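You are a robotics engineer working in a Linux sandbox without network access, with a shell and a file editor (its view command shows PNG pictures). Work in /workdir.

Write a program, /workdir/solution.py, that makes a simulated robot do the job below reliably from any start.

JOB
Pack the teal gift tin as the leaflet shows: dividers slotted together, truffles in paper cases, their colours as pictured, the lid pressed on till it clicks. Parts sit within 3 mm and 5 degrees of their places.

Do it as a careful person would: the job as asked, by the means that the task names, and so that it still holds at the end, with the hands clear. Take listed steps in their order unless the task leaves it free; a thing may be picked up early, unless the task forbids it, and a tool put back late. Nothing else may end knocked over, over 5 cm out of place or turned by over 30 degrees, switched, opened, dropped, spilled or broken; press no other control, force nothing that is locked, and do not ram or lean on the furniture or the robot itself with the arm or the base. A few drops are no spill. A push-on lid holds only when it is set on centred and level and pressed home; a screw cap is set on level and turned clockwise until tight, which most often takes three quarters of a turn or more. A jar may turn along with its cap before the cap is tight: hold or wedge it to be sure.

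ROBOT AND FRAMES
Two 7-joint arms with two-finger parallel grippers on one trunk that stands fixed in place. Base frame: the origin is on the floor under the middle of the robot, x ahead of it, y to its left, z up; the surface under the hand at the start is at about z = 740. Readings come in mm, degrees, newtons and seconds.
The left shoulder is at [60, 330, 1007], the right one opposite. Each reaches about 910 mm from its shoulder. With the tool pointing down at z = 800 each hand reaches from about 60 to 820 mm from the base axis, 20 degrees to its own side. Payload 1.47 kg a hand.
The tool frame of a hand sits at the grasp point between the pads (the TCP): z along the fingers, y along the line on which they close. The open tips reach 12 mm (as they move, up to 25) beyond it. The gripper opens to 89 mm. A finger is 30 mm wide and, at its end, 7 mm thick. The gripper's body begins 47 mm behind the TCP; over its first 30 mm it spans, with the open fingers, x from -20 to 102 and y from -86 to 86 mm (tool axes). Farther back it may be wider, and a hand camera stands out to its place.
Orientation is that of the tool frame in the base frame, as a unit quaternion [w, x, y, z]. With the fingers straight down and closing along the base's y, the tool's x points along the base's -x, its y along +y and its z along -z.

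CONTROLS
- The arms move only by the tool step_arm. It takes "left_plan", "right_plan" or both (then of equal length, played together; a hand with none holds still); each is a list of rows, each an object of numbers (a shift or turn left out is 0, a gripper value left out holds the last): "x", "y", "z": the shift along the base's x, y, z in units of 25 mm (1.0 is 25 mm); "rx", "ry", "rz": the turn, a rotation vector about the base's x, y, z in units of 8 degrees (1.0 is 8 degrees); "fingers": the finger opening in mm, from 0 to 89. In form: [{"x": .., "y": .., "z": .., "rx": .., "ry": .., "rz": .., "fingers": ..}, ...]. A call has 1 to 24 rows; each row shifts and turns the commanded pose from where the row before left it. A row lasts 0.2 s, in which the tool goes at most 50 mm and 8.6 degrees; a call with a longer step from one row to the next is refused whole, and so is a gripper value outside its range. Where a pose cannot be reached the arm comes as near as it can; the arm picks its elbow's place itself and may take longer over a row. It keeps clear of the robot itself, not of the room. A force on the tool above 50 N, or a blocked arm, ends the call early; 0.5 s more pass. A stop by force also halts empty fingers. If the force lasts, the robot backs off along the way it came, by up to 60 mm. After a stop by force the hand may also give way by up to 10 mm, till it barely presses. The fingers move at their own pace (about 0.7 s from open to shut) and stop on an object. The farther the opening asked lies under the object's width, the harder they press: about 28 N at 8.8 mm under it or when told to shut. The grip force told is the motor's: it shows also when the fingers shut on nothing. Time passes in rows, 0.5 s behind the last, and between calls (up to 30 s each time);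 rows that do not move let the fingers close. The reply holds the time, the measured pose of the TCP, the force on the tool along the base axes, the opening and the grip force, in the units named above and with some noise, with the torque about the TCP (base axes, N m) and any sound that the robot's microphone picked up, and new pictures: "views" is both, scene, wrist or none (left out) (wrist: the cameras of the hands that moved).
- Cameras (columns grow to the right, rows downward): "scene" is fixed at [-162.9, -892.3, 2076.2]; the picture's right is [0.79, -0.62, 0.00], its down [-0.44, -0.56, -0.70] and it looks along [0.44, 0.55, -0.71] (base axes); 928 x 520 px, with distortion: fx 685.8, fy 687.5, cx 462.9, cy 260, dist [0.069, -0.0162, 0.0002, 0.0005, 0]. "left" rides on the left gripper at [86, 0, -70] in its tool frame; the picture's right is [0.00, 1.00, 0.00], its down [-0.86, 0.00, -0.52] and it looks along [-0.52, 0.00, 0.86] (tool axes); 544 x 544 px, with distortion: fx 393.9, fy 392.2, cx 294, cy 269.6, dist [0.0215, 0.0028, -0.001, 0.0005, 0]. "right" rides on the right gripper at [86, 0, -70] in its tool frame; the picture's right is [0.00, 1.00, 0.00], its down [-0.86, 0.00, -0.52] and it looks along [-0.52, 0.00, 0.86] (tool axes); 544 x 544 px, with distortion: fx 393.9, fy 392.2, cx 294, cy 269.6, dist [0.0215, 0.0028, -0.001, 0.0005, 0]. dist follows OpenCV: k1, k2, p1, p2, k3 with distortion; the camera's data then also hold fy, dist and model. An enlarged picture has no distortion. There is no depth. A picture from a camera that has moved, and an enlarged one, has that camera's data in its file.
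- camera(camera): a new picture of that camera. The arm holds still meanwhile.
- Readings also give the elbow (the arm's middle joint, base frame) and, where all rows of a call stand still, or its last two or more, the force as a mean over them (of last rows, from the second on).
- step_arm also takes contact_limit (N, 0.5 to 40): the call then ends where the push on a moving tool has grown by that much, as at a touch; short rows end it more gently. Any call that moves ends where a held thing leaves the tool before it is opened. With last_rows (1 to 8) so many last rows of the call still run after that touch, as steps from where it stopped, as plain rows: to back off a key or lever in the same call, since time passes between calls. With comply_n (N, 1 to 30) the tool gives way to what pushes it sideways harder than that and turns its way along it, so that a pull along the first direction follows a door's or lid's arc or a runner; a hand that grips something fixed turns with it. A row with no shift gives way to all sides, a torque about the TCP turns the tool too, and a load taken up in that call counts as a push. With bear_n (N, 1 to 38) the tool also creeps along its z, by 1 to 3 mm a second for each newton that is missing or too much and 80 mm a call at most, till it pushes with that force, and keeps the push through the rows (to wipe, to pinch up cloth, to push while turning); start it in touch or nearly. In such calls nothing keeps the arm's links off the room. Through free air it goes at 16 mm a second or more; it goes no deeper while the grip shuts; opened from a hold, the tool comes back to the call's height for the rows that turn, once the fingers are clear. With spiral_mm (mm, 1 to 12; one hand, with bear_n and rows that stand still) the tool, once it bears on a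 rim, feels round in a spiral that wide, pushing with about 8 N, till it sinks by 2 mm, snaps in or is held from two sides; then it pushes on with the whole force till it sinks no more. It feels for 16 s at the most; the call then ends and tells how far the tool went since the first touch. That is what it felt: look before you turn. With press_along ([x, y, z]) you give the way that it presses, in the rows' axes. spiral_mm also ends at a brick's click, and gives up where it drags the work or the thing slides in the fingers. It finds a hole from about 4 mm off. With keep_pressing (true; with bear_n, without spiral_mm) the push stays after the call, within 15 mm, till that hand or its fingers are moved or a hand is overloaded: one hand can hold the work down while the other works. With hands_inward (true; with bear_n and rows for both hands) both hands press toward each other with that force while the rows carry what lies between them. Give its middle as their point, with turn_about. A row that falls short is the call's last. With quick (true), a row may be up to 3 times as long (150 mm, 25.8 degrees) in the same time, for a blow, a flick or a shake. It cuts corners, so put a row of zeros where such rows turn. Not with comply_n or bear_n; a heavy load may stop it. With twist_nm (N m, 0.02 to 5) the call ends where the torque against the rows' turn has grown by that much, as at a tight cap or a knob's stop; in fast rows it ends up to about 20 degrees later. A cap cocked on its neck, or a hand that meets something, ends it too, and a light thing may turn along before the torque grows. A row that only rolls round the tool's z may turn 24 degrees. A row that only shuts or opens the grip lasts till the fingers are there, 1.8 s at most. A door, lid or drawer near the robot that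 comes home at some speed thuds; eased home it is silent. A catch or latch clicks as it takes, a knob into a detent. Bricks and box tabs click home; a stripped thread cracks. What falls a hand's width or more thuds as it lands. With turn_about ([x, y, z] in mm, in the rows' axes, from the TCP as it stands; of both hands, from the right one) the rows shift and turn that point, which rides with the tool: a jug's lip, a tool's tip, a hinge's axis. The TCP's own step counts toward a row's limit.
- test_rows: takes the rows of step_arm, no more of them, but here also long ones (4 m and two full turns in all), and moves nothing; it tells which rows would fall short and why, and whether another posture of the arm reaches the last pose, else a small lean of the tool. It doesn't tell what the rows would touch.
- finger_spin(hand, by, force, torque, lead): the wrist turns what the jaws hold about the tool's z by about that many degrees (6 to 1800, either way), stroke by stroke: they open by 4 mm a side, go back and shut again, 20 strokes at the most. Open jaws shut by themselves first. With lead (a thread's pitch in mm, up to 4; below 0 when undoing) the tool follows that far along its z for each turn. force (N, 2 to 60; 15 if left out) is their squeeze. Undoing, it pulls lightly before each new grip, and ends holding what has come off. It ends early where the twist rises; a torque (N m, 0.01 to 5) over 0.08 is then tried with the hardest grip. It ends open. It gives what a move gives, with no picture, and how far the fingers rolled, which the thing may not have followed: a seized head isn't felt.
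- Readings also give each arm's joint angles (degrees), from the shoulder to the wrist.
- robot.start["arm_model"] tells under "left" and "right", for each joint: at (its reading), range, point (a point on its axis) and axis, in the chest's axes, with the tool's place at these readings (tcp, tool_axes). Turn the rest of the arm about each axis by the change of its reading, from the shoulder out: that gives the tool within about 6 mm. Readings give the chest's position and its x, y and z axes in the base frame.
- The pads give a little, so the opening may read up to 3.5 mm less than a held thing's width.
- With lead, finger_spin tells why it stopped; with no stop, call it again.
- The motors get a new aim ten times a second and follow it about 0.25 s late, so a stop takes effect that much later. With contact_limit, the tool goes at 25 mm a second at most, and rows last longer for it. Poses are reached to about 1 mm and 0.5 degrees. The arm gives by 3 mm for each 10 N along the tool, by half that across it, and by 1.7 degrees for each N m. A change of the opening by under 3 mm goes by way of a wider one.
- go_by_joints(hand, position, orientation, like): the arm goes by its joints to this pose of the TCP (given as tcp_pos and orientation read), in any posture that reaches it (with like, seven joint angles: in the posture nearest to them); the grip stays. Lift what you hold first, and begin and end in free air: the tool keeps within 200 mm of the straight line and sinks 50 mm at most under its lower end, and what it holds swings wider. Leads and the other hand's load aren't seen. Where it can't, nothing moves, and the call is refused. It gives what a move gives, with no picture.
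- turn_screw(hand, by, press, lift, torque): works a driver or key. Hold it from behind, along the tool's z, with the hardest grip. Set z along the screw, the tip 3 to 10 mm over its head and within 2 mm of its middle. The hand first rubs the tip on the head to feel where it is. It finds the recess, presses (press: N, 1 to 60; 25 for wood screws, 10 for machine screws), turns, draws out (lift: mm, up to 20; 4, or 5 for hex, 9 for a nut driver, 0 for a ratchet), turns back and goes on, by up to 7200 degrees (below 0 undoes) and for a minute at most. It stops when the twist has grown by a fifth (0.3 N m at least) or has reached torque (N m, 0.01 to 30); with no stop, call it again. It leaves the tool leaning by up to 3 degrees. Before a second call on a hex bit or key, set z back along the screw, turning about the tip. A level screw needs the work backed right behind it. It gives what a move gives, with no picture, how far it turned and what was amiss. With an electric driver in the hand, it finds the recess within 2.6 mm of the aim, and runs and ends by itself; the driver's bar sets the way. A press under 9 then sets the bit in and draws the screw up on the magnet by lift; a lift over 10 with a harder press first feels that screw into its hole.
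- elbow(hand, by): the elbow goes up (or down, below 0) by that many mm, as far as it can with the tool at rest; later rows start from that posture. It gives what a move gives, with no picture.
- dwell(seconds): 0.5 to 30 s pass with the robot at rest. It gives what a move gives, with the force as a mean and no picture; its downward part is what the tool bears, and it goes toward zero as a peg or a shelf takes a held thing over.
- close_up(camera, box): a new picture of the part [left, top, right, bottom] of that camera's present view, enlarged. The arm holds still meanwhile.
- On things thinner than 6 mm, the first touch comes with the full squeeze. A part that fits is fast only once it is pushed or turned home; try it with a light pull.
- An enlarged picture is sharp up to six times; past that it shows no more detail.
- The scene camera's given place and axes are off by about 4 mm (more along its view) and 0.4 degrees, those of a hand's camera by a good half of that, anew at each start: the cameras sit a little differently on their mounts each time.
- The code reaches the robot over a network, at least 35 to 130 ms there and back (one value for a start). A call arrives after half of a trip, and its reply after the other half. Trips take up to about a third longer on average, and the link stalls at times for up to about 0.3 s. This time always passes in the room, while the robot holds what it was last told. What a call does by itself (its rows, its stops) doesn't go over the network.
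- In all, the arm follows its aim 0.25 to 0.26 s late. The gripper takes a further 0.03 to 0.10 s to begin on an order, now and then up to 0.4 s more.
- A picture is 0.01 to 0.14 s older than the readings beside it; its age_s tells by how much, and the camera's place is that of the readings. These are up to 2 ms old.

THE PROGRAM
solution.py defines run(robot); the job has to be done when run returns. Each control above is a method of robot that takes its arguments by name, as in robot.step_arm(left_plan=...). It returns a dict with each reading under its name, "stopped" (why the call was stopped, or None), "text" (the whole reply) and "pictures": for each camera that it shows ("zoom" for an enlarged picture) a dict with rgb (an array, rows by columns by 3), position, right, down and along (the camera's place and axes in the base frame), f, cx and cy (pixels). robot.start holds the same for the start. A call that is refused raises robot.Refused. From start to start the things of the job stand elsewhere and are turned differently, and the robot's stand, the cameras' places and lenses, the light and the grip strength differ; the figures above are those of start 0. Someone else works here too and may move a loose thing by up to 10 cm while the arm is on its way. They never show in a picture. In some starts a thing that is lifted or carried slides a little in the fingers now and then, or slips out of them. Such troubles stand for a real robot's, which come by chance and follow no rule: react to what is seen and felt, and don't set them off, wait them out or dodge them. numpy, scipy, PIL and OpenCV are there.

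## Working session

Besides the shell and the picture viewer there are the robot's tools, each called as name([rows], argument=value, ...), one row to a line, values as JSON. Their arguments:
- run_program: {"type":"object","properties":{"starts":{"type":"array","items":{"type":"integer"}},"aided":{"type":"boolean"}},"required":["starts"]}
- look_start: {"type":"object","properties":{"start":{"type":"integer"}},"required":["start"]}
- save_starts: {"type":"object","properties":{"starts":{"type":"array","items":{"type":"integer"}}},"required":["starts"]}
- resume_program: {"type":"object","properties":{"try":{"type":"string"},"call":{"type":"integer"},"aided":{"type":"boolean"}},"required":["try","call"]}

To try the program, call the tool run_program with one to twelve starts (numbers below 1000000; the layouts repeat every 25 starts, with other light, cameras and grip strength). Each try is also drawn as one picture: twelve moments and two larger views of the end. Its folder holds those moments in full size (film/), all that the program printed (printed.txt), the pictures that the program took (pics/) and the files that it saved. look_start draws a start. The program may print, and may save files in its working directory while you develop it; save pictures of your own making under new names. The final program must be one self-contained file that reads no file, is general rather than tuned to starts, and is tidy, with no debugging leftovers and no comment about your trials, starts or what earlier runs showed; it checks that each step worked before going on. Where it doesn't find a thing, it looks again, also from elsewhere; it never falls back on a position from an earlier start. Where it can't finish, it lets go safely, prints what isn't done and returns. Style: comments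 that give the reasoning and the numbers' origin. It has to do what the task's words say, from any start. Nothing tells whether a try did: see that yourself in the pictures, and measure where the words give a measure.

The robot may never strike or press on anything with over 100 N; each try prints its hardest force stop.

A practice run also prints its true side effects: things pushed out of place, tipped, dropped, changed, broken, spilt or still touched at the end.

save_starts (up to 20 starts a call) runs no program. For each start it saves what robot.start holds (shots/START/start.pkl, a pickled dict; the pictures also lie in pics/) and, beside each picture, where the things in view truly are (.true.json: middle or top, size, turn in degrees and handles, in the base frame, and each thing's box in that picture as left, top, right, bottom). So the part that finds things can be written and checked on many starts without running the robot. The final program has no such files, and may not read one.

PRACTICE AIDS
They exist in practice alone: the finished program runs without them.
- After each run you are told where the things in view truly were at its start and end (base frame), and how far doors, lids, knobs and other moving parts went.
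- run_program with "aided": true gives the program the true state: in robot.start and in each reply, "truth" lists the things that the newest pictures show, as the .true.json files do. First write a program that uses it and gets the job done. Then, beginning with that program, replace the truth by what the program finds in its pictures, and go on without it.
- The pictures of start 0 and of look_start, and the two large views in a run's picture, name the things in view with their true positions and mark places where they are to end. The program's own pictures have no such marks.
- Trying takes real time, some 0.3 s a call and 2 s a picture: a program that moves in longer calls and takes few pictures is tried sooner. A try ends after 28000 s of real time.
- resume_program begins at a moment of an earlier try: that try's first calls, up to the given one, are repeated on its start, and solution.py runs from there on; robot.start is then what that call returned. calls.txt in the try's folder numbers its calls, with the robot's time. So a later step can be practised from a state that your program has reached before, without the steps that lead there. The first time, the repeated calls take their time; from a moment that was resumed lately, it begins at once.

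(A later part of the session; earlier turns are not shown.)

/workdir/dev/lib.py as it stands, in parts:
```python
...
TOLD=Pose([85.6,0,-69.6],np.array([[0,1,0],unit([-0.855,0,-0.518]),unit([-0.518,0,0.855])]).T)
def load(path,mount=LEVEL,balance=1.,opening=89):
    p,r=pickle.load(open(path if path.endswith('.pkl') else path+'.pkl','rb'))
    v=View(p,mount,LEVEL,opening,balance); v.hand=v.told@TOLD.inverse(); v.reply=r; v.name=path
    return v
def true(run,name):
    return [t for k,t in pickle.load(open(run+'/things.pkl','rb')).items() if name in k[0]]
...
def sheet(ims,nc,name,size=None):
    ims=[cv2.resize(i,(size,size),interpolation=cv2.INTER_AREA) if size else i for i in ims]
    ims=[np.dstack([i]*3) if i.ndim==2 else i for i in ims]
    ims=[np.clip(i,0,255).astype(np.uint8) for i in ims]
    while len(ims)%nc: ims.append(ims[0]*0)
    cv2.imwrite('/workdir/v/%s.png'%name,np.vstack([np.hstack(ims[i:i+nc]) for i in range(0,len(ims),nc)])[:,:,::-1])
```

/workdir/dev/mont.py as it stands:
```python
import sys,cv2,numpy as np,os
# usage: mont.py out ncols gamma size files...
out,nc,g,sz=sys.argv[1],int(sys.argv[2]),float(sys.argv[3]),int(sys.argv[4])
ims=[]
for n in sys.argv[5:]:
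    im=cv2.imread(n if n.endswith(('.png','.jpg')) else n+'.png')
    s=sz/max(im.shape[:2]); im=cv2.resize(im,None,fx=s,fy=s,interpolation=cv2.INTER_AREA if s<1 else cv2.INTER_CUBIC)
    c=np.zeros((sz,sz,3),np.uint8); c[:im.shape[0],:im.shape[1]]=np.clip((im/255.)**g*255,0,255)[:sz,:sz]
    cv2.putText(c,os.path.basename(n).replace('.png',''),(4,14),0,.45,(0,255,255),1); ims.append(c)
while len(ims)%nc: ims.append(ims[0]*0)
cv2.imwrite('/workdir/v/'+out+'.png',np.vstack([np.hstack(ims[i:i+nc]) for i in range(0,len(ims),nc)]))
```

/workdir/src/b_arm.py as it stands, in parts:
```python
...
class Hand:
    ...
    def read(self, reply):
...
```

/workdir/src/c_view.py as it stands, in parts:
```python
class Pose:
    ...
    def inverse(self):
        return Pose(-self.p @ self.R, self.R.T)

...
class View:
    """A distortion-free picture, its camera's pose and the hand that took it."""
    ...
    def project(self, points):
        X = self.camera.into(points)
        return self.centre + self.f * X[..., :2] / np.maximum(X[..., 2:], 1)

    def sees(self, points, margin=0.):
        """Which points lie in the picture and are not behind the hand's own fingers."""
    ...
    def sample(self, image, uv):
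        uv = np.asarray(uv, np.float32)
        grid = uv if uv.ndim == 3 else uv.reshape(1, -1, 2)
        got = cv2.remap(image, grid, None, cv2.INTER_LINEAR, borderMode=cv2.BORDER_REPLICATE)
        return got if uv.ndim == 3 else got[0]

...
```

View /workdir/v/a.png

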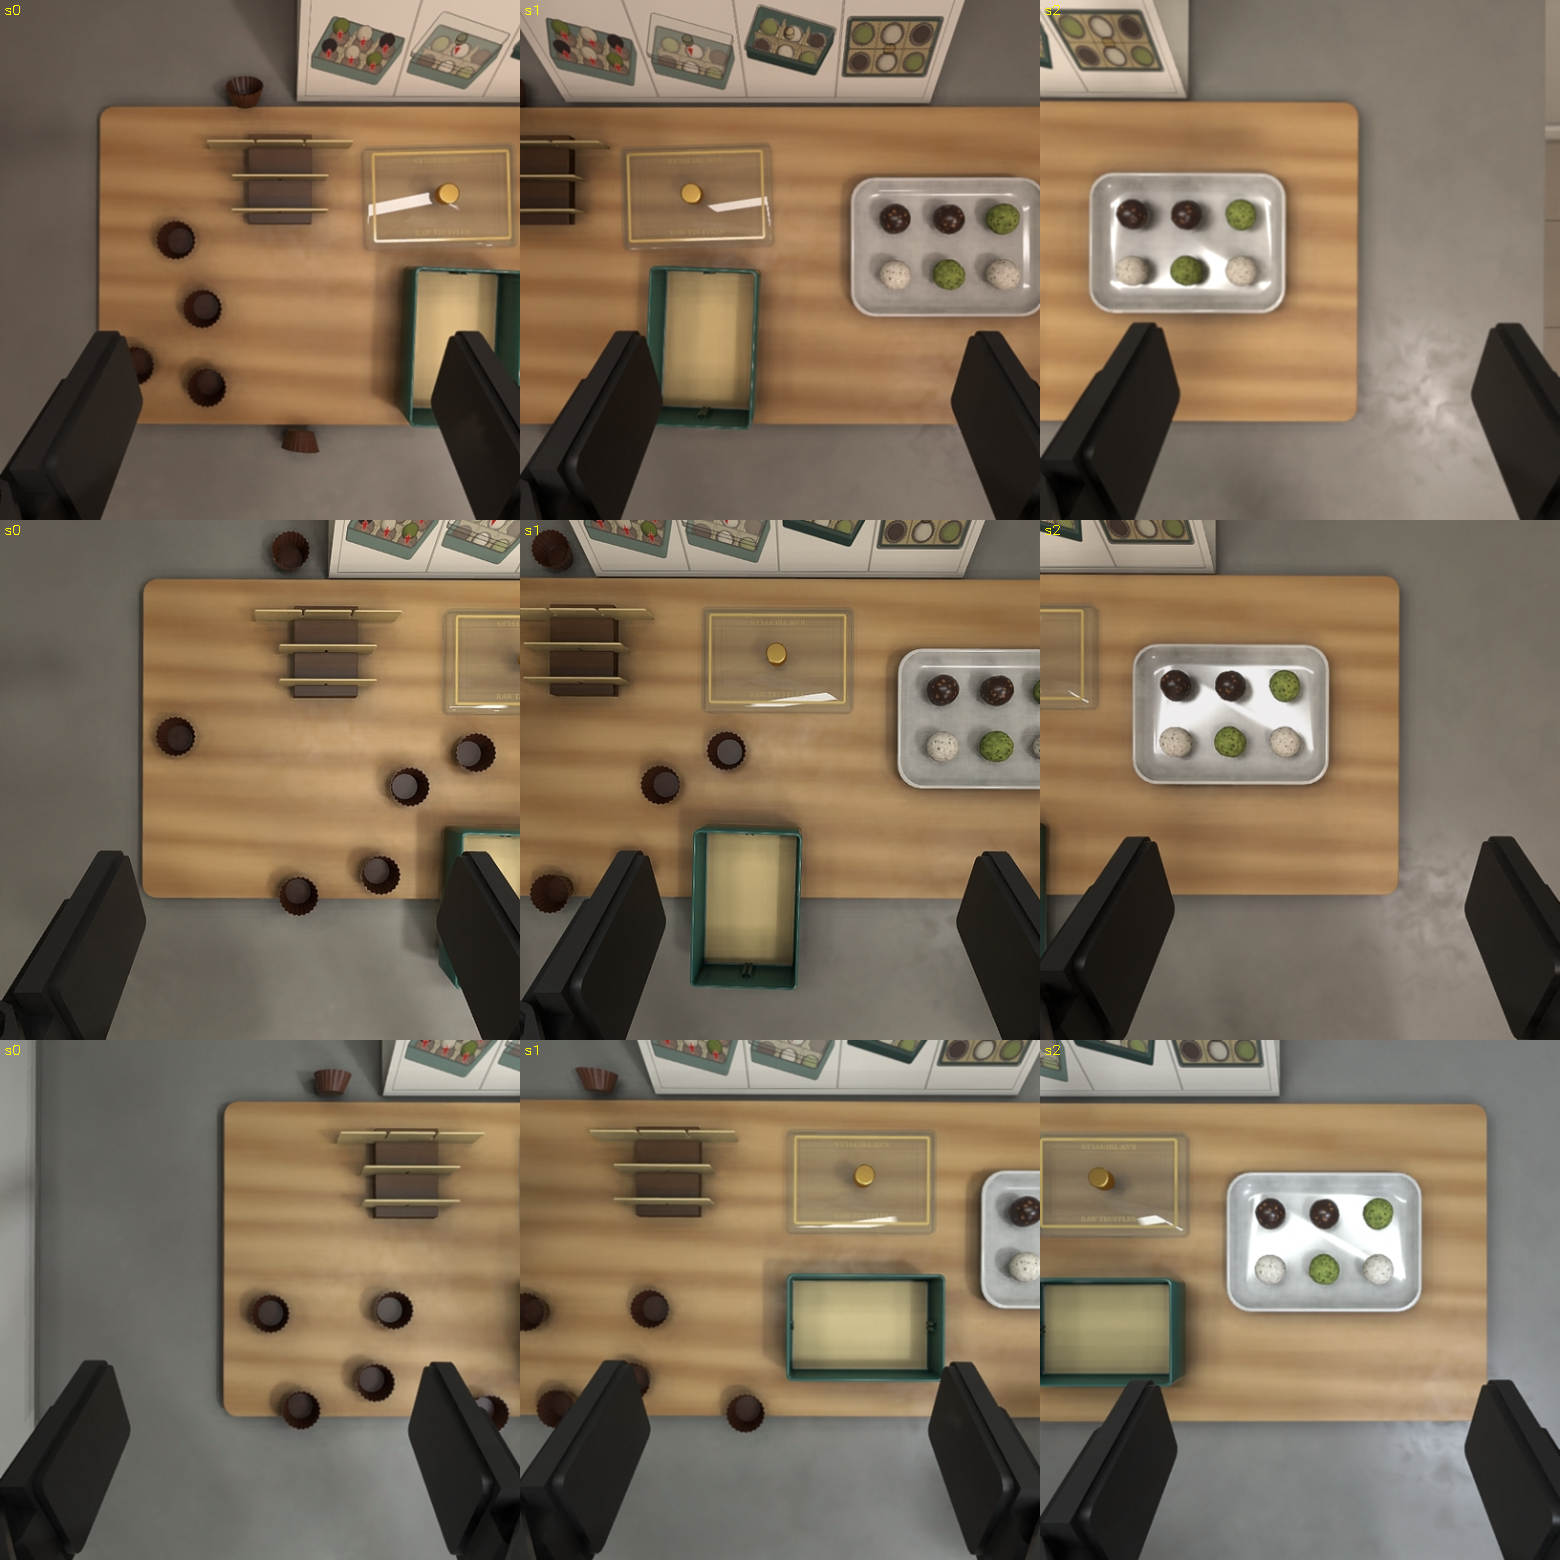

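```bash
cd /workdir && ls runs/010_start*/case*.png | sed 's/runs.010_//' | tr '\n' ' '; rm v/a.png; python3 dev/mont.py a 4 0.8 390 runs/010_start7/holder{0,1,2} runs/010_start1/d0 $(ls runs/010_start[78]/case*b.png | head -2) runs/010_start5/{case0a,case1a,tray,lid,l1,l2,l5} runs/007_start23/{long_over,s1_over,s2_done}
```

```text
start1/case0a.png start1/case1a.png start1/case2a.png start5/case0a.png start5/case1a.png start5/case2a.png start7/case0b.png start7/case1a.png start7/case2a.png start8/case0a.png start8/case1a.png start8/case2a.png 
```

View /workdir/v/a.png

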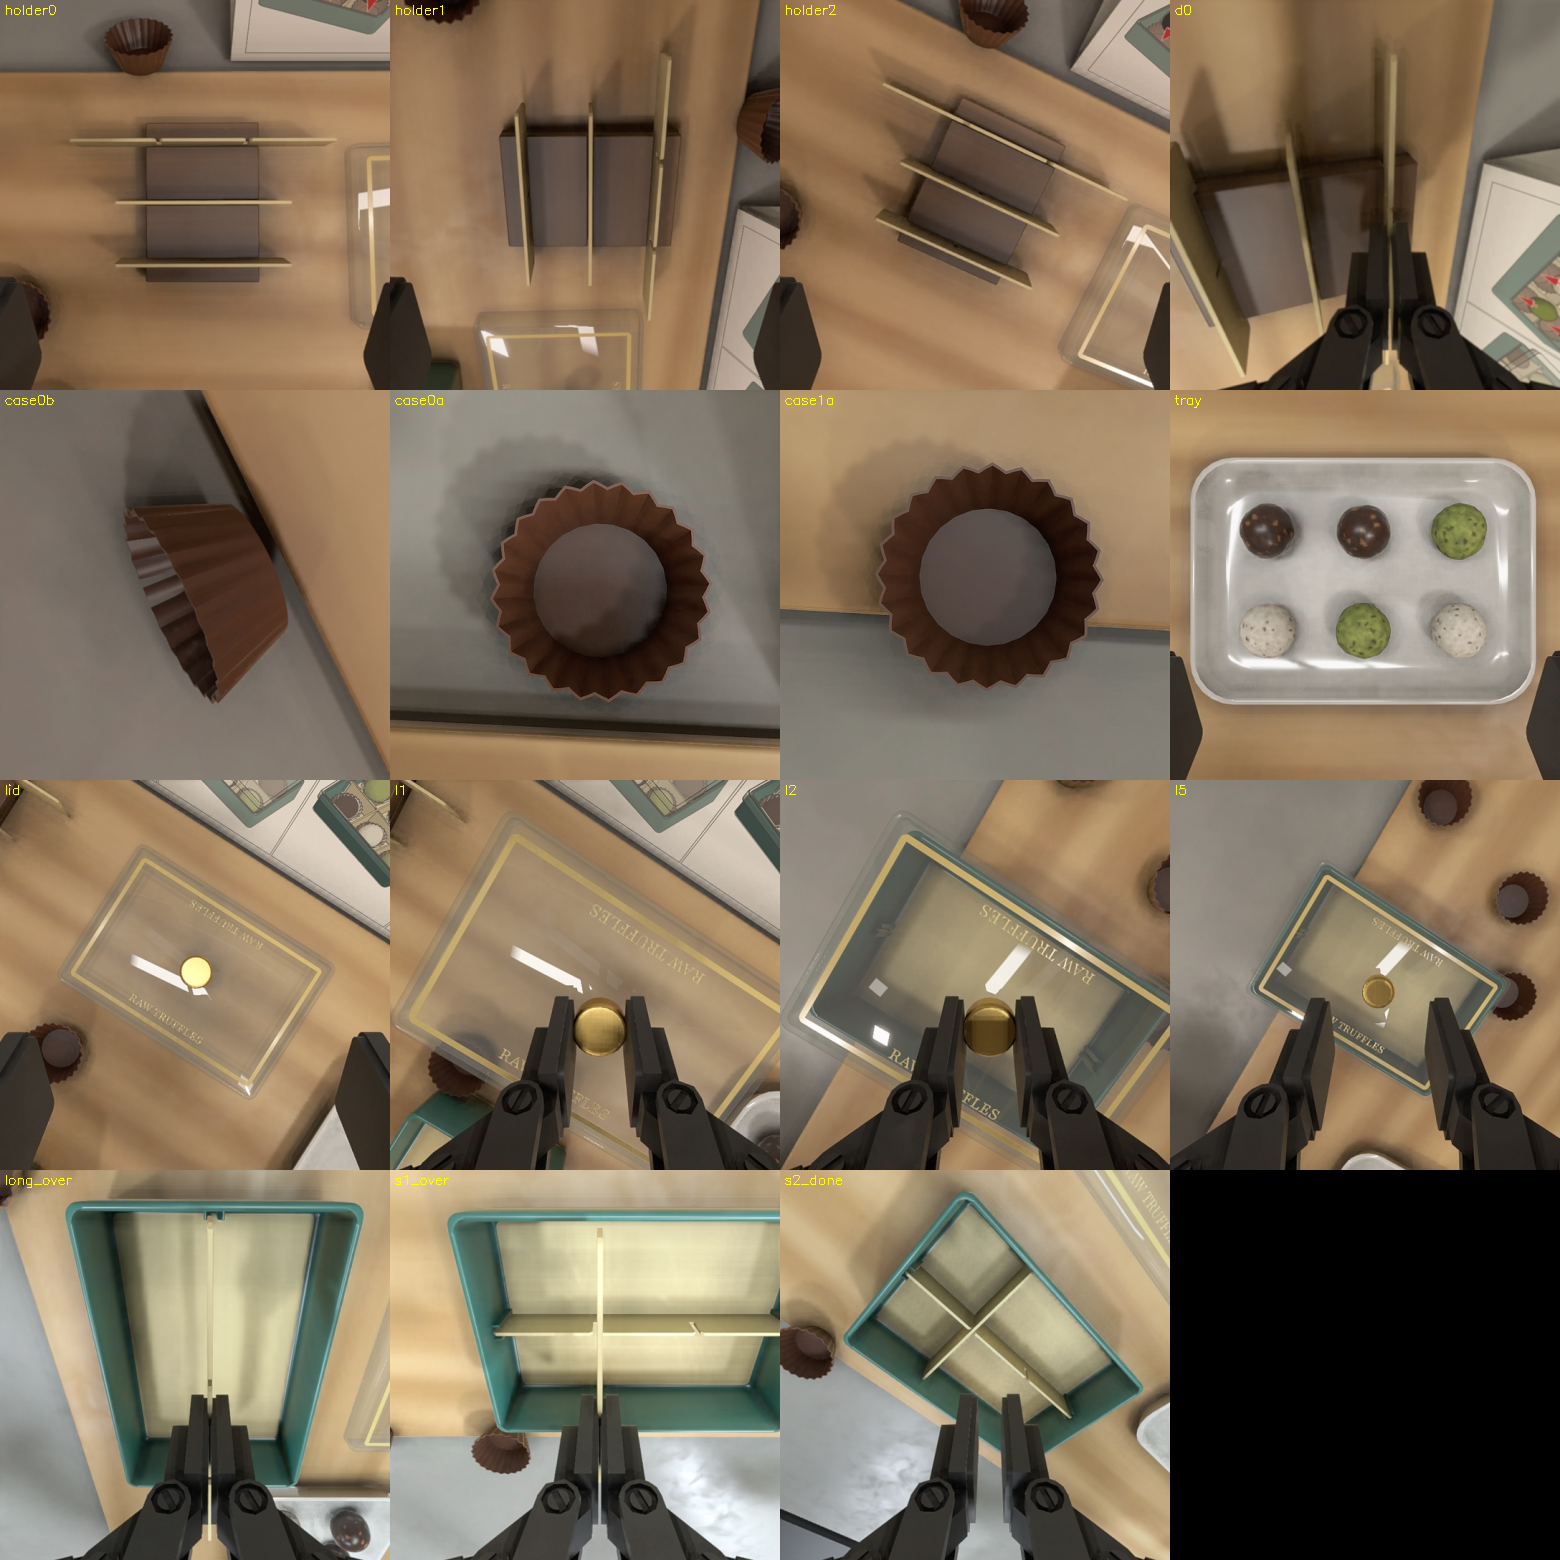

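```bash
cd /workdir && rm v/a.png; python3 dev/mont.py a 4 0.8 390 runs/009_start23/{t0,t1,t2,t3,c_dn,c_done,f0,f1} runs/007_start23/{c_in,c_up,pressed,long_done}; cat dev/e5.py; grep -n -i "case\|c_" runs/007_start23/printed.txt | tail -12 | cut -c1-250
```

```text
def run(robot):
    L,Rh=Hand(robot,'left'),Hand(robot,'right')
    Rh.jump([400,-400,1000],tool(0))
    L.jump([540,10,900],tool(0))
    log=[]
    for d,n in (([0,0,-1.5],30),([0,0,1.5],15),([.25,0,0],16),([-.25,0,0],16),([0,.25,0],16),([0,-.25,0],16)):
        for i in range(n):
            L.shift(np.array(d)); log.append(np.r_[L.aim[0],L.p,turn_of(L.R@L.aim[1].T),L.joints])
    for i in range(6):
        L.play([{}]*5); log.append(np.r_[L.aim[0],L.p,turn_of(L.R@L.aim[1].T),L.joints])
    np.save('log.npy',np.array(log))
34:in case t=80.1 [567.8 254.1 791.3] aim [568.  252.  791.5] w 0.0 22.8 F [-0.2 -0.2  0.6] T [-0.04, -0.02, 0.02]  
41:    TRUE paper case [436.0, 106.0, 763.0] y80.0 t0; paper case [442.0, 209.0, 763.0] y108.0 t0; paper case [546.0, 366.0, 763.0] y135.0 t0; paper case [568.0, 254.0, 764.0] y-37.0 t0; paper case [445.0, 321.0, 763.0] y121.0 t0; paper case [654.0, 
43:    TRUE paper case [436.0, 106.0, 763.0] y80.0 t0; paper case [442.0, 209.0, 763.0] y108.0 t0; paper case [546.0, 366.0, 763.0] y135.0 t0; paper case [569.0, 254.0, 824.0] y-37.0 t0; paper case [445.0, 321.0, 763.0] y121.0 t0; paper case [654.0, 
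```

View /workdir/v/a.png

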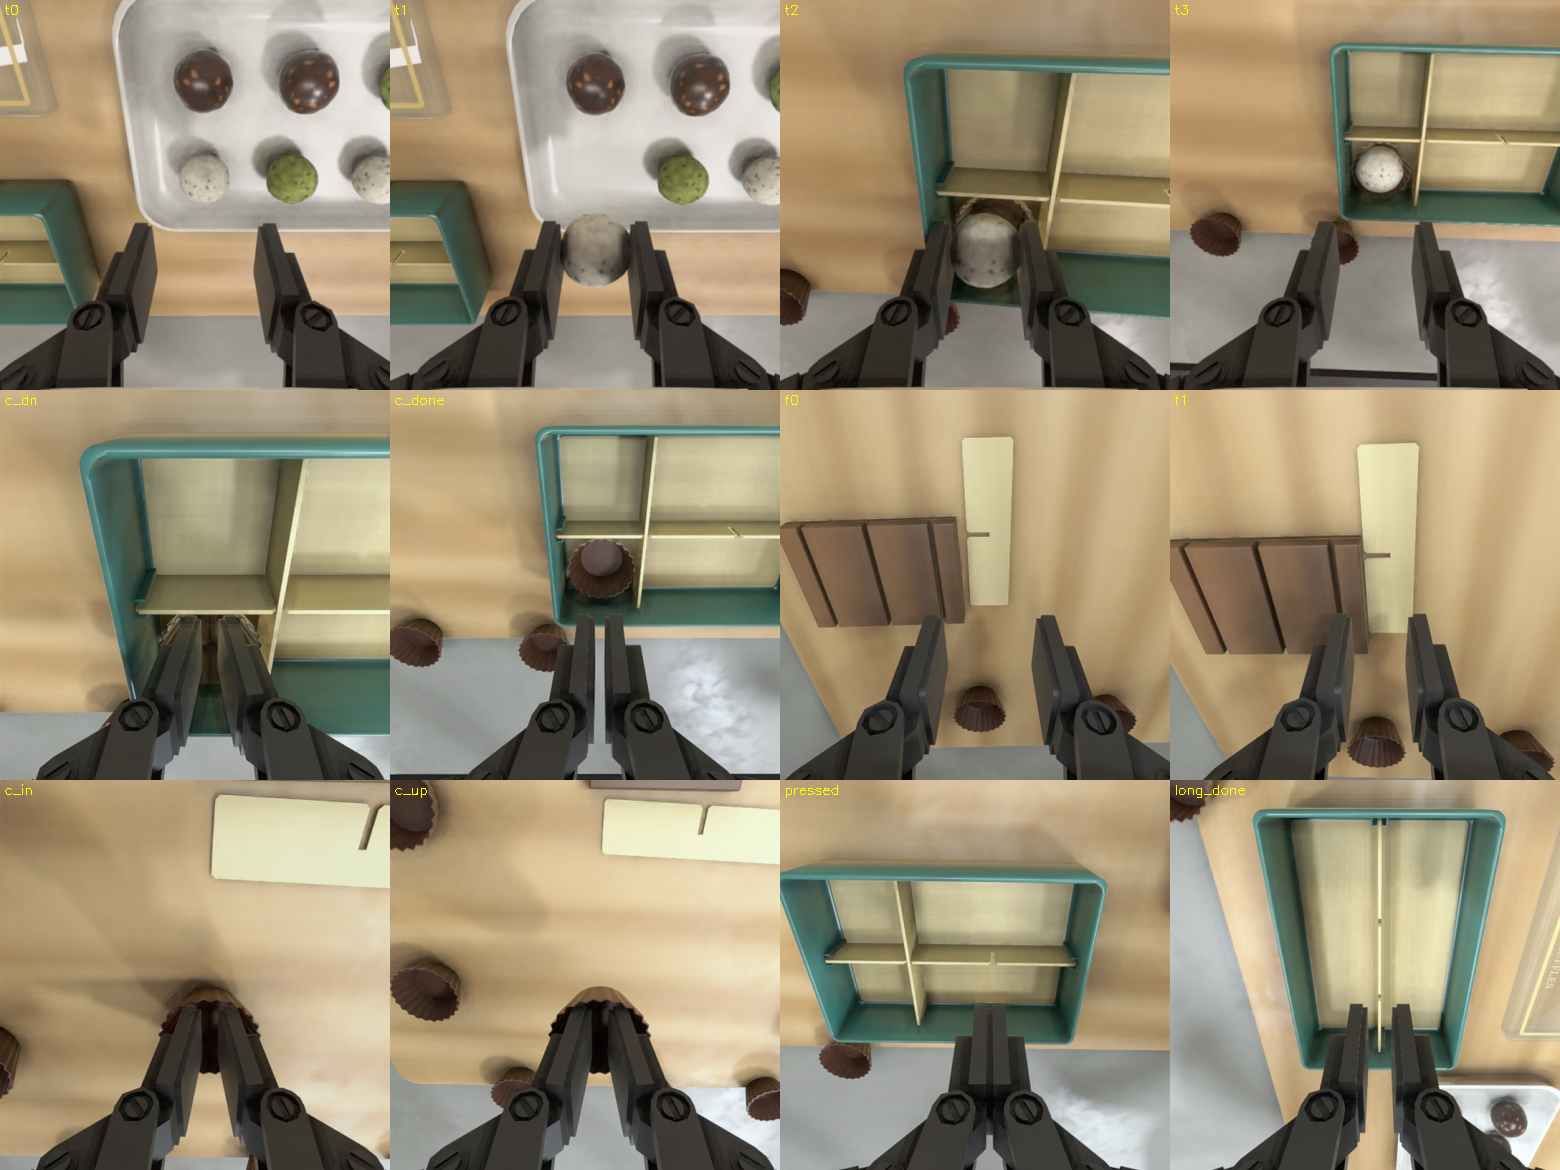

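```bash
cd /workdir && sed -n '18,45p' runs/007_start23/printed.txt | grep -v TRUE | cut -c1-200; echo; grep -v TRUE runs/009_start23/printed.txt | cut -c1-220; cat dev/e6.py | head -60; python3 - <<'E'
import pickle
T=pickle.load(open('/workdir/runs/010_start7/things.pkl','rb'))
seen=set()
for k,t in T.items():
    if k[0] not in seen: seen.add(k[0]); print(t)
E
```

```text
open t=42.5 [514.8  35.6 809.8] aim [515.   36.  809.7] w 9.8 0.1 F [-0.4  0.  -0.5] T [0.0, 0.02, 0.01]  
at t=49.3 [672.7 200.6 796.2] aim [673.  201.  796.5] w 14.1 0.1 F [ 0.   0.4 -0.1] T [-0.02, 0.02, 0.02]  
grip t=50.3 [672.7 200.6 796.2] aim [673.  201.  796.5] w 1.4 23.7 F [ 0.6 -0.1  0. ] T [-0.02, -0.01, -0.01]  
lift t=51.5 [673.6 201.3 811.6] aim [673.  201.  811.5] w 1.4 24.3 F [-0.6 -0.1 -0.3] T [-0.06, 0.02, -0.01]  
lift t=52.6 [672.8 200.7 861.6] aim [673.  201.  861.5] w 1.4 23.6 F [-0.4  0.9 -0.7] T [-0.02, 0.0, 0.02]  
over t=54.6 [591.3  89.  852.4] aim [591.4  88.9 853.2] w 0.1 22.6 F [-0.7 -2.6 -0.2] T [0.17, -0.04, 0.02] stopped in row 7 (left hand): the held thing left the tool; the comman 
in t=61.3 [540.1  19.5 810.5] aim [540.2  18.6 811.9] w 0.1 22.5 F [ 0.6 -0.2 -0.5] T [-0.01, 0.02, 0.02] stopped in row 4 (left hand): the force on the tool changed by as much 
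open t=62.6 [539.7  19.6 810.8] aim [540.2  18.6 811.9] w 10.2 0.1 F [ 1.  -1.4  0.7] T [-0.02, -0.05, -0.01]  
press t=69.1 [539.7  38.  810.4] aim [539.   36.  810.4] w 0.0 21.9 F [ 0.1 -0.2  1. ] T [0.0, 0.0, 0.0] stopped in row 10 (left hand): the force on the tool changed by as muc 
press t=73.8 [539.5 -14.3 810.4] aim [539.  -16.  810.4] w 0.0 21.8 F [-0.5  0.5  0.7] T [0.03, -0.01, 0.04] stopped in row 11 (left hand): the force on the tool changed by as muc 
in case t=80.1 [567.8 254.1 791.3] aim [568.  252.  791.5] w 0.0 22.8 F [-0.2 -0.2  0.6] T [-0.04, -0.02, 0.02]  
open 4 t=81.2 [568.1 253.6 791.4] aim [568.  252.  791.5] w 3.8 0.0 F [-0.5 -0.3 -0.2] T [0.02, -0.02, 0.01]  
open 7 t=82.0 [568.1 253.6 791.6] aim [568.  252.  791.5] w 7.4 0.0 F [0.  0.8 0.9] T [0.04, 0.02, -0.01]  
open 10 t=83.2 [568.1 253.6 791.6] aim [568.  252.  791.5] w 10.0 0.0 F [-0.2  0.6 -0.1] T [0.01, 0.0, -0.04]  
open 13 t=84.5 [568.1 253.6 791.6] aim [568.  252.  791.5] w 12.8 0.1 F [ 0.4  0.3 -0.6] T [0.0, 0.02, 0.02]  
open 16 t=85.7 [568.1 253.6 791.6] aim [568.  252.  791.5] w 15.8 0.1 F [-0.1 -0.3  0.1] T [-0.01, -0.01, 0.02]  
open 19 t=87.0 [568.1 253.6 791.6] aim [568.  252.  791.5] w 19.2 0.0 F [ 0.3 -0.2 -0.2] T [0.0, 0.0, 0.03]  
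lift t=88.5 [568.6 253.9 852.2] aim [568.  252.  851.5] w 19.2 0.0 F [-0.3 -0.2  0. ] T [-0.01, 0.0, 0.01]  

over t=89.0 [513.5  63.3 850. ] aim [513.   62.6 850. ] w 18.9 0.0 F [ 0.5  0.1 -0.1] T [-0.05, 0.03, 0.01]  
low t=91.5 [512.9  62.9 808.4] aim [513.   63.8 809.4] w 18.9 0.0 F [-0.1  0.5  0.3] T [-0.01, -0.01, 0.0]  
down t=93.2 [514.   61.9 797.5] aim [513.   62.7 797.4] w 18.9 0.0 F [ 0.2 -0.2  1.1] T [-0.02, -0.02, 0.03] stopped in row 4 (left hand): the force on the tool changed by as much 
touch t=105.7 [645.1 224.6 788.1] aim [645.7 221.9 775. ] w 38.4 0.1 F [-1.   0.3  1.9] T [0.04, -0.01, 0.02] stopped in row 4 (left hand): the force on the tool changed by as much 
grip t=107.0 [646.1 224.2 789.6] aim [645.7 221.9 775. ] w 23.6 0.1 F [-0.5  0.2  3.4] T [0.08, -0.08, 0.0]  
lift t=108.2 [644.  224.5 817.4] aim [645.7 221.9 805. ] w 23.3 0.0 F [-0.1 -0.5  0. ] T [-0.01, 0.0, 0.0]  
[  5.28   5.86   0.   129.49  57.39  56.71 -33.16] [ 40.82  25.33   0.   105.38  66.33  35.76 -10.95]
[ 26.85   9.21   0.   126.51  67.2   43.17 -24.44] [ 26.86   9.21   0.   126.5   67.2   43.18 -24.44]
present t=113.3 [456.4  18.4 930.5] aim [456.  17. 917.] w 23.3 0.0 F [0.5 0.8 0.5] T [-0.01, 0.03, -0.02]  
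near t=115.7 [507.  -74.5 975.6] aim [504.  -75.3 975.3] w 15.4 0.1 F [-0.3 -0.5 -0.7] T [0.03, 0.0, 0.0]  
on t=119.7 [504.8 -18.8 919.3] aim [504.  -18.7 918.7] w 15.4 0.2 F [0.2 0.1 0. ] T [-0.03, 0.0, 0.0]  
grip t=120.8 [504.9 -18.8 919.5] aim [504.  -18.7 918.7] w 0.1 22.7 F [-0.5  0.1  0.4] T [-0.01, 0.01, 0.01]  
open t=121.7 [456.1  18.6 930.2] aim [456.  17. 917.] w 45.1 0.1 F [ 0.  -0.6  0.3] T [0.0, 0.0, 0.0]  
over t=129.5 [562.8 -15.  829.6] aim [563.1 -14.8 829.7] w 0.1 23.1 F [-0.1  0.1  0.1] T [0.02, -0.01, 0.02]  
in t=132.3 [563.  -15.9 798.5] aim [563.  -15.4 797.5] w 0.1 21.9 F [ 0.5 -0.6 -0.4] T [0.03, 0.01, 0.01]  
truffle t=139.3 [ 604.7 -168.9  795.6] aim [ 604.  -167.   793.5] w 30.6 4.7 F [-0.8  0.1  0.1] T [-0.02, -0.01, -0.01]  
truffle down t=149.0 [514.6  66.7 814.7] aim [514.7  55.2 800.4] w 30.6 4.4 F [-0.8 -2.   2.1] T [0.07, 0.02, 0.01] stopped in row 3 (right hand): the force on the tool changed by as muc 
open t=150.1 [514.7  66.4 814.7] aim [514.7  55.2 800.4] w 34.2 0.0 F [ 0.8 -1.   2.8] T [0.03, -0.02, -0.01]  
knob t=156.9 [693.3  22.6 813.2] aim [694.7  10.  800.5] w 0.0 22.9 F [ 0.2  0.  -0.1] T [-0.01, -0.02, 0.0]  
lift t=157.8 [693.3  22.6 876.8] aim [694.7  10.  865.5] w 0.0 22.5 F [ 0.3 -0.1  0.2] T [0.03, 0.0, -0.02]  
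over t=164.8 [533.8  11.2 851.5] aim [535.   -0.7 840.4] w 0.0 22.5 F [-0.6  0.5  0.2] T [0.01, 0.01, 0.03]  
press t=167.5 [533.5  11.9 832.1] aim [535.   -0.7 820.4] w 0.0 22.8 F [0.5 0.1 0.5] T [0.01, 0.03, 0.04]  
ght_elbow: [203.4, -229.9, 1247.8]
right joints allow a turn about the tool's z of: [170.0, -250.0]
chest position: [-0.1, -0.0, 1007.0]
chest axes: [[1.0, 0.0, 0.0], [0.0, 1.0, 0.0], [0.0, 0.0, 1.0]] ['right_elbow', "right joints allow a turn about the tool's z of", 'chest position', 'chest axes', 'truth', 'pictures']
press t=170.1 [534.   12.  812.8] aim [535.   -0.7 800.4] w 0.0 22.4 F [-0.9  0.5  0. ] T [0.02, 0.01, -0.01]  
ght_elbow: [209.5, -221.2, 1241.5]
right joints allow a turn about the tool's z of: [170.0, -250.0]
chest position: [-0.1, -0.0, 1007.0]
chest axes: [[1.0, 0.0, 0.0], [0.0, 1.0, 0.0], [0.0, 0.0, 1.0]] ['right_elbow', "right joints allow a turn about the tool's z of", 'chest position', 'chest axes', 'truth', 'pictures']
press t=172.2 [533.8  11.5 809.9] aim [535.   -0.7 809.9] w 0.0 22.3 F [-0.8 -0.5  1.4] T [0.0, -0.01, 0.01] stopped in row 7 (right hand): the force on the tool changed by as muc 
 [0.0, 1.0, 0.0], [-0.0001, 0.0, 1.0]]
stopped in row 7 (right hand): the force on the tool changed by as much as was asked; the commanded pose now lies on the row's line, as far along as the tool got ["right joints allow a turn about the tool's z of", 'chest
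def run(robot):
    L,Rh=Hand(robot,'left'),Hand(robot,'right')
    T=np.array([539,10.6,760.])
    c=T+[-26,52,0]
    L.move(c+[0,0,90],tool(0)); st(L,'over')
    L.move(c+[0,0,24.9+12+12]); L.settle(c+[0,0,24.9+12+12]); st(L,'low')
    L.move(c+[0,0,24.9+12],step=4,touch=2); st(L,'down')
    truth(snap(robot,'left','c_dn'),'case')
    L.grip(4); L.shift([0,0,70])
    truth(snap(robot,'left','c_done'),'case')
    # flat divider
    D=np.array([641,202,754.]); R=tool(-92); G=D-R[:,0]*24
    L.move(G+[0,0,90],R,fingers=38)
    snap(robot,'left','f0')
    L.move(G+[0,0,30]); L.settle(G+[0,0,30],1)
    L.move(G+[0,0,20],step=2,touch=2); st(L,'touch')
    L.grip(23); st(L,'grip')
    L.shift([0,0,30],step=10); st(L,'lift')
    truth(snap(robot,'left','f1'),'divider')
    M=np.array([500,150,900.])
    RA=turn([-45,0,0])@tool(0); RB=turn([45,0,0])@tool(0)
    print(L.chain.solve(M,RA),Rh.chain.solve(M,RB))
    M=np.array([480,0,900.])
    print(L.chain.solve(M,RA),Rh.chain.solve(M,RB))
    L.shift([0,0,80])
    L.move(M-RA@[24,0,24],RA); st(L,'present')
    truth(snap(robot,'left','f2'),'divider')
    B=M-RB[:,2]*(24.5+2)+[24,0,0]
    Rh.move(B-RB[:,2]*80,RB,fingers=16); st(Rh,'near')
    snap(robot,'right','f3')
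    Rh.move(B,step=10,touch=3); st(Rh,'on')
    snap(robot,'right','f4')
    Rh.grip(0); st(Rh,'grip')
    L.grip(45); st(L,'open')
    L.shift(-RA[:,2]*80)
    truth(snap(robot,'right','f5'),'divider')
    L.move([420,350,950],tool(0))
    Rh.move(M+[0,0,30],tool(0))
    truth(snap(robot,'right','f6'),'divider')
    G=T+[24,-26,0]
    Rh.move(G+[0,0,90]); Rh.move(G+[0,0,15+24.5+30]); Rh.settle(G+[0,0,15+24.5+30]); st(Rh,'over')
    truth(snap(robot,'right','f7'),'divider')
    Rh.move(G+[0,0,15+24.5-2],step=3,touch=4); st(Rh,'in')
    Rh.grip(10); Rh.shift([0,0,80])
    truth(snap(robot,'right','f8'),'divider','tin')
    # truffle
    P=np.array([604,-167,774.])
    Rh.move(P+[0,0,90],tool(0),fingers=46); snap(robot,'right','t0')
    Rh.move(P+[0,0,24.5-5]); Rh.grip(29); st(Rh,'truffle')
    Rh.shift([0,0,70]); truth(snap(robot,'right','t1'),'coconut')
    Rh.move(c+[0,0,100]); Rh.move(c+[0,0,24.5+27]); Rh.settle(c+[0,0,24.5+27])
    Rh.move(c+[0,0,24.5+10],step=3,touch=2); st(Rh,'truffle down')
    truth(snap(robot,'right','t2'),'coconut','case')
    Rh.grip(35); st(Rh,'open'); Rh.shift([0,0,70]); truth(snap(robot,'right','t3'),'coconut','case')
    # lid
    K=np.array([699,10,788.]); R=tool(0,10)
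    Rh.move(K+[0,0,90]-R[:,2]*24.9,R,fingers=40); snap(robot,'right','l0')
    Rh.move(K+[0,0,-12]-R[:,2]*24.9,step=15); Rh.grip(0); st(Rh,'knob')
    Rh.shift([0,0,65]); st(Rh,'lift'); truth(snap(robot,'right','l1'),'lid')
    G=np.array([T[0],T[1],788-12+45+6])-R[:,2]*24.9
{'name': 'gift tin', 'centre': [531.0, 186.0, 776.0], 'size': [162.0, 110.0, 45.0], 'yaw': -2.0, 'tilt': 0, 'foot_top_z': [754.0, 799.0]}
{'name': 'long divider', 'centre': [745.0, 375.0, 771.0], 'size': [155.0, 2.0, 26.0], 'yaw': -90.0, 'tilt': 0, 'foot_top_z': [758.0, 784.0]}
{'name': 'short divider', 'centre': [673.0, 375.0, 771.0], 'size': [103.0, 2.0, 26.0], 'yaw': -90.0, 'tilt': 0, 'foot_top_z': [758.0, 784.0]}
{'name': 'paper case', 'centre': [482.0, 453.0, 763.0], 'size': [42.0, 40.0, 19.0], 'yaw': 63.0, 'tilt': 0, 'foot_top_z': [754.0, 773.0]}
{'name': 'dark truffle', 'centre': [664.0, -17.0, 774.0], 'size': [32.0, 31.0, 30.0], 'yaw': -90.0, 'tilt': 0, 'foot_top_z': [759.0, 789.0]}
{'name': 'coconut truffle', 'centre': [604.0, -17.0, 774.0], 'size': [32.0, 31.0, 30.0], 'yaw': -40.0, 'tilt': 0, 'foot_top_z': [759.0, 789.0]}
{'name': 'pistachio truffle', 'centre': [664.0, -133.0, 774.0], 'size': [32.0, 31.0, 30.0], 'yaw': 10.0, 'tilt': 0, 'foot_top_z': [759.0, 789.0]}
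```

```bash
cd /workdir && cat > dev/t_sig.py <<'E'
exec(open('/workdir/dev/lib.py').read())
WOOD=np.array([190.,150,95])
def bal(rgb):
    px=rgb[::4,::4].reshape(-1,3).astype(float)+1
    r,g,b=px.T
    w=(r>1.1*g)&(g>1.25*b)&(g>np.median(g))
    return WOOD/np.median(px[w],0)
ims=[]
for run,n in (('1','s0'),('5','s1'),('7','s0'),('8','s2')):
    v=load('runs/010_start%s/%s'%(run,n)); B=bal(v.rgb); print(B)
    v=load('runs/010_start%s/%s'%(run,n),balance=B)
    r,g,b=np.moveaxis(cv2.GaussianBlur(v.rgb,(0,0),1.2),-1,0)
    ims+=[v.rgb,128+400*np.log(r*b/g/g),128+400*(np.log(g/r)+.15),128+250*(np.log(b/r)+.35)]
sheet(ims,4,'a',390)
E
python3 dev/t_sig.py
```

```text
[1.02 1.02 0.95]
[1.19 1.16 1.07]
[1.17 1.23 1.14]
[1.06 1.   0.87]
```

View /workdir/v/a.png

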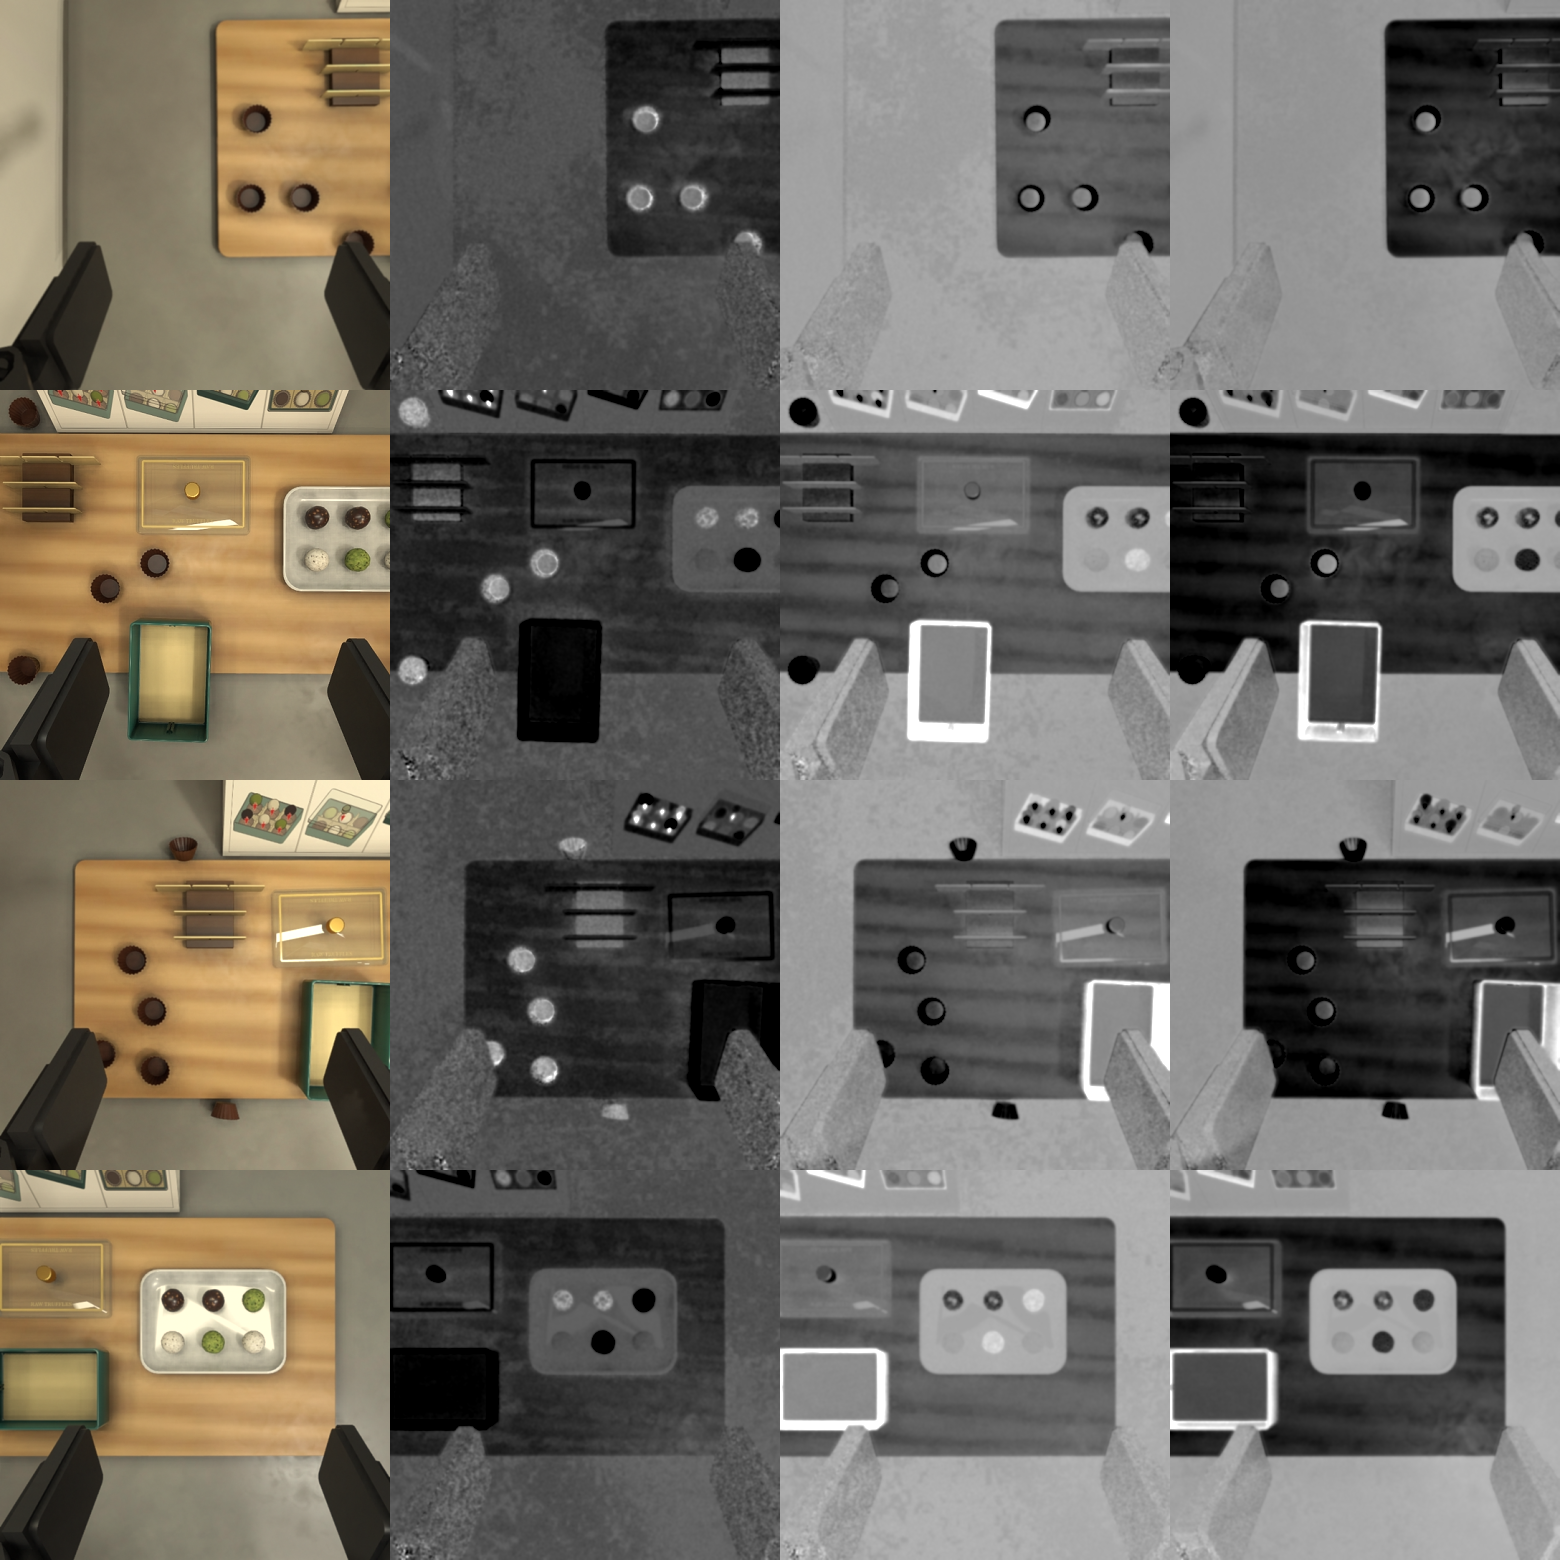

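```bash
cd /workdir && cat > dev/t_col.py <<'E'
exec(open('/workdir/dev/lib.py').read())
import json
WOOD=np.array([190.,147,104])
def bal(rgb):
    px=rgb[::4,::4].reshape(-1,3).astype(float)+1
    r,g,b=px.T
    w=(r>1.1*g)&(g>1.25*b)&(g>np.median(g))
    return WOOD/np.median(px[w],0), w.mean()
res={}
def add(n,v,P):
    P=np.atleast_2d(P); P=P[v.sees(P,3)]
    if len(P)>3:
        c=np.median(v.sample(v.rgb,v.project(P)),0); res.setdefault(n,[]).append([c[1],np.log(c[0]*c[2]/c[1]**2),np.log(c[1]/c[0]),np.log(c[2]/c[0])])
def ring(c,r): a=np.arange(24)/24*2*np.pi; return np.array(c)+r*np.c_[np.cos(a),np.sin(a),0*a]
for s in range(25):
    st=pickle.load(open('shots/%d/start.pkl'%s,'rb'))
    for h in ('left','right'):
        p=dict(st['pictures'][h]); K=np.array([[p['f'],0,p['cx']],[0,p['fy'],p['cy']],[0,0,1]]); K2=K.copy(); K2[1,1]=p['f']
        p['rgb']=cv2.undistort(p['rgb'],K,np.array(p['dist']),None,K2)
        B,sh=bal(p['rgb'])
        if sh<0.04 or not np.isfinite(B).all(): continue
        res.setdefault('bal',[]).append(np.r_[B[1]*100,np.log(B[0]*B[2]/B[1]**2),np.log(B[1]/B[0]),np.log(B[2]/B[0])])
        v=View(p,LEVEL,LEVEL,89,B); v.hand=v.told@TOLD.inverse()
        T=json.load(open(glob.glob('shots/%d/pics/*%s.true.json'%(s,h))[0])); T=T['things'] if isinstance(T,dict) else T
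        for t in T:
            c=t['centre']
            if 'truffle' in t['name']: add(t['name'],v,ring(c,6))
            if 'case' in t['name']: add('case',v,ring(c,9))
            if 'coconut' in t['name']: add('dish',v,ring([c[0],c[1],760],26))
            if 'gift' in t['name']: add('floor',v,ring([c[0],c[1],760],10))
        add('counter',v,ring([380,v.hand.p[1],740],30))
for k,a in res.items():
    a=np.array(a); print('%-18s'%k,len(a),'min',a.min(0),'med',np.median(a,0),'max',a.max(0))
E
python3 dev/t_col.py 2>&1 | tail -12
```

```text
bal                47 min [82.58 -0.13 -0.12 -0.1 ] med [105.76   0.07  -0.03   0.02] max [130.09   0.14   0.12   0.12]
floor              43 min [152.44  -0.33  -0.18  -0.68] med [187.79  -0.16  -0.15  -0.45] max [220.76  -0.11  -0.06  -0.37]
case               159 min [16.77  0.01 -0.65 -1.18] med [41.65  0.2  -0.39 -0.54] max [95.    0.31 -0.12 -0.11]
dark truffle       59 min [33.18  0.   -0.36 -0.61] med [58.9   0.17 -0.27 -0.38] max [81.42  0.28 -0.1  -0.15]
dish               60 min [152.61  -0.13  -0.1   -0.32] med [180.44   0.04  -0.06  -0.07] max [215.56   0.08  -0.03  -0.04]
counter            45 min [104.07  -0.16  -0.1   -0.35] med [139.08   0.02  -0.06  -0.09] max [152.22   0.05  -0.04  -0.06]
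coconut truffle    54 min [146.81  -0.16  -0.12  -0.4 ] med [210.7    0.02  -0.08  -0.13] max [241.31   0.06  -0.04  -0.07]
pistachio truffle  52 min [93.31 -0.87 -0.02 -0.89] med [131.64  -0.68   0.04  -0.6 ] max [153.53  -0.63   0.06  -0.54]
```

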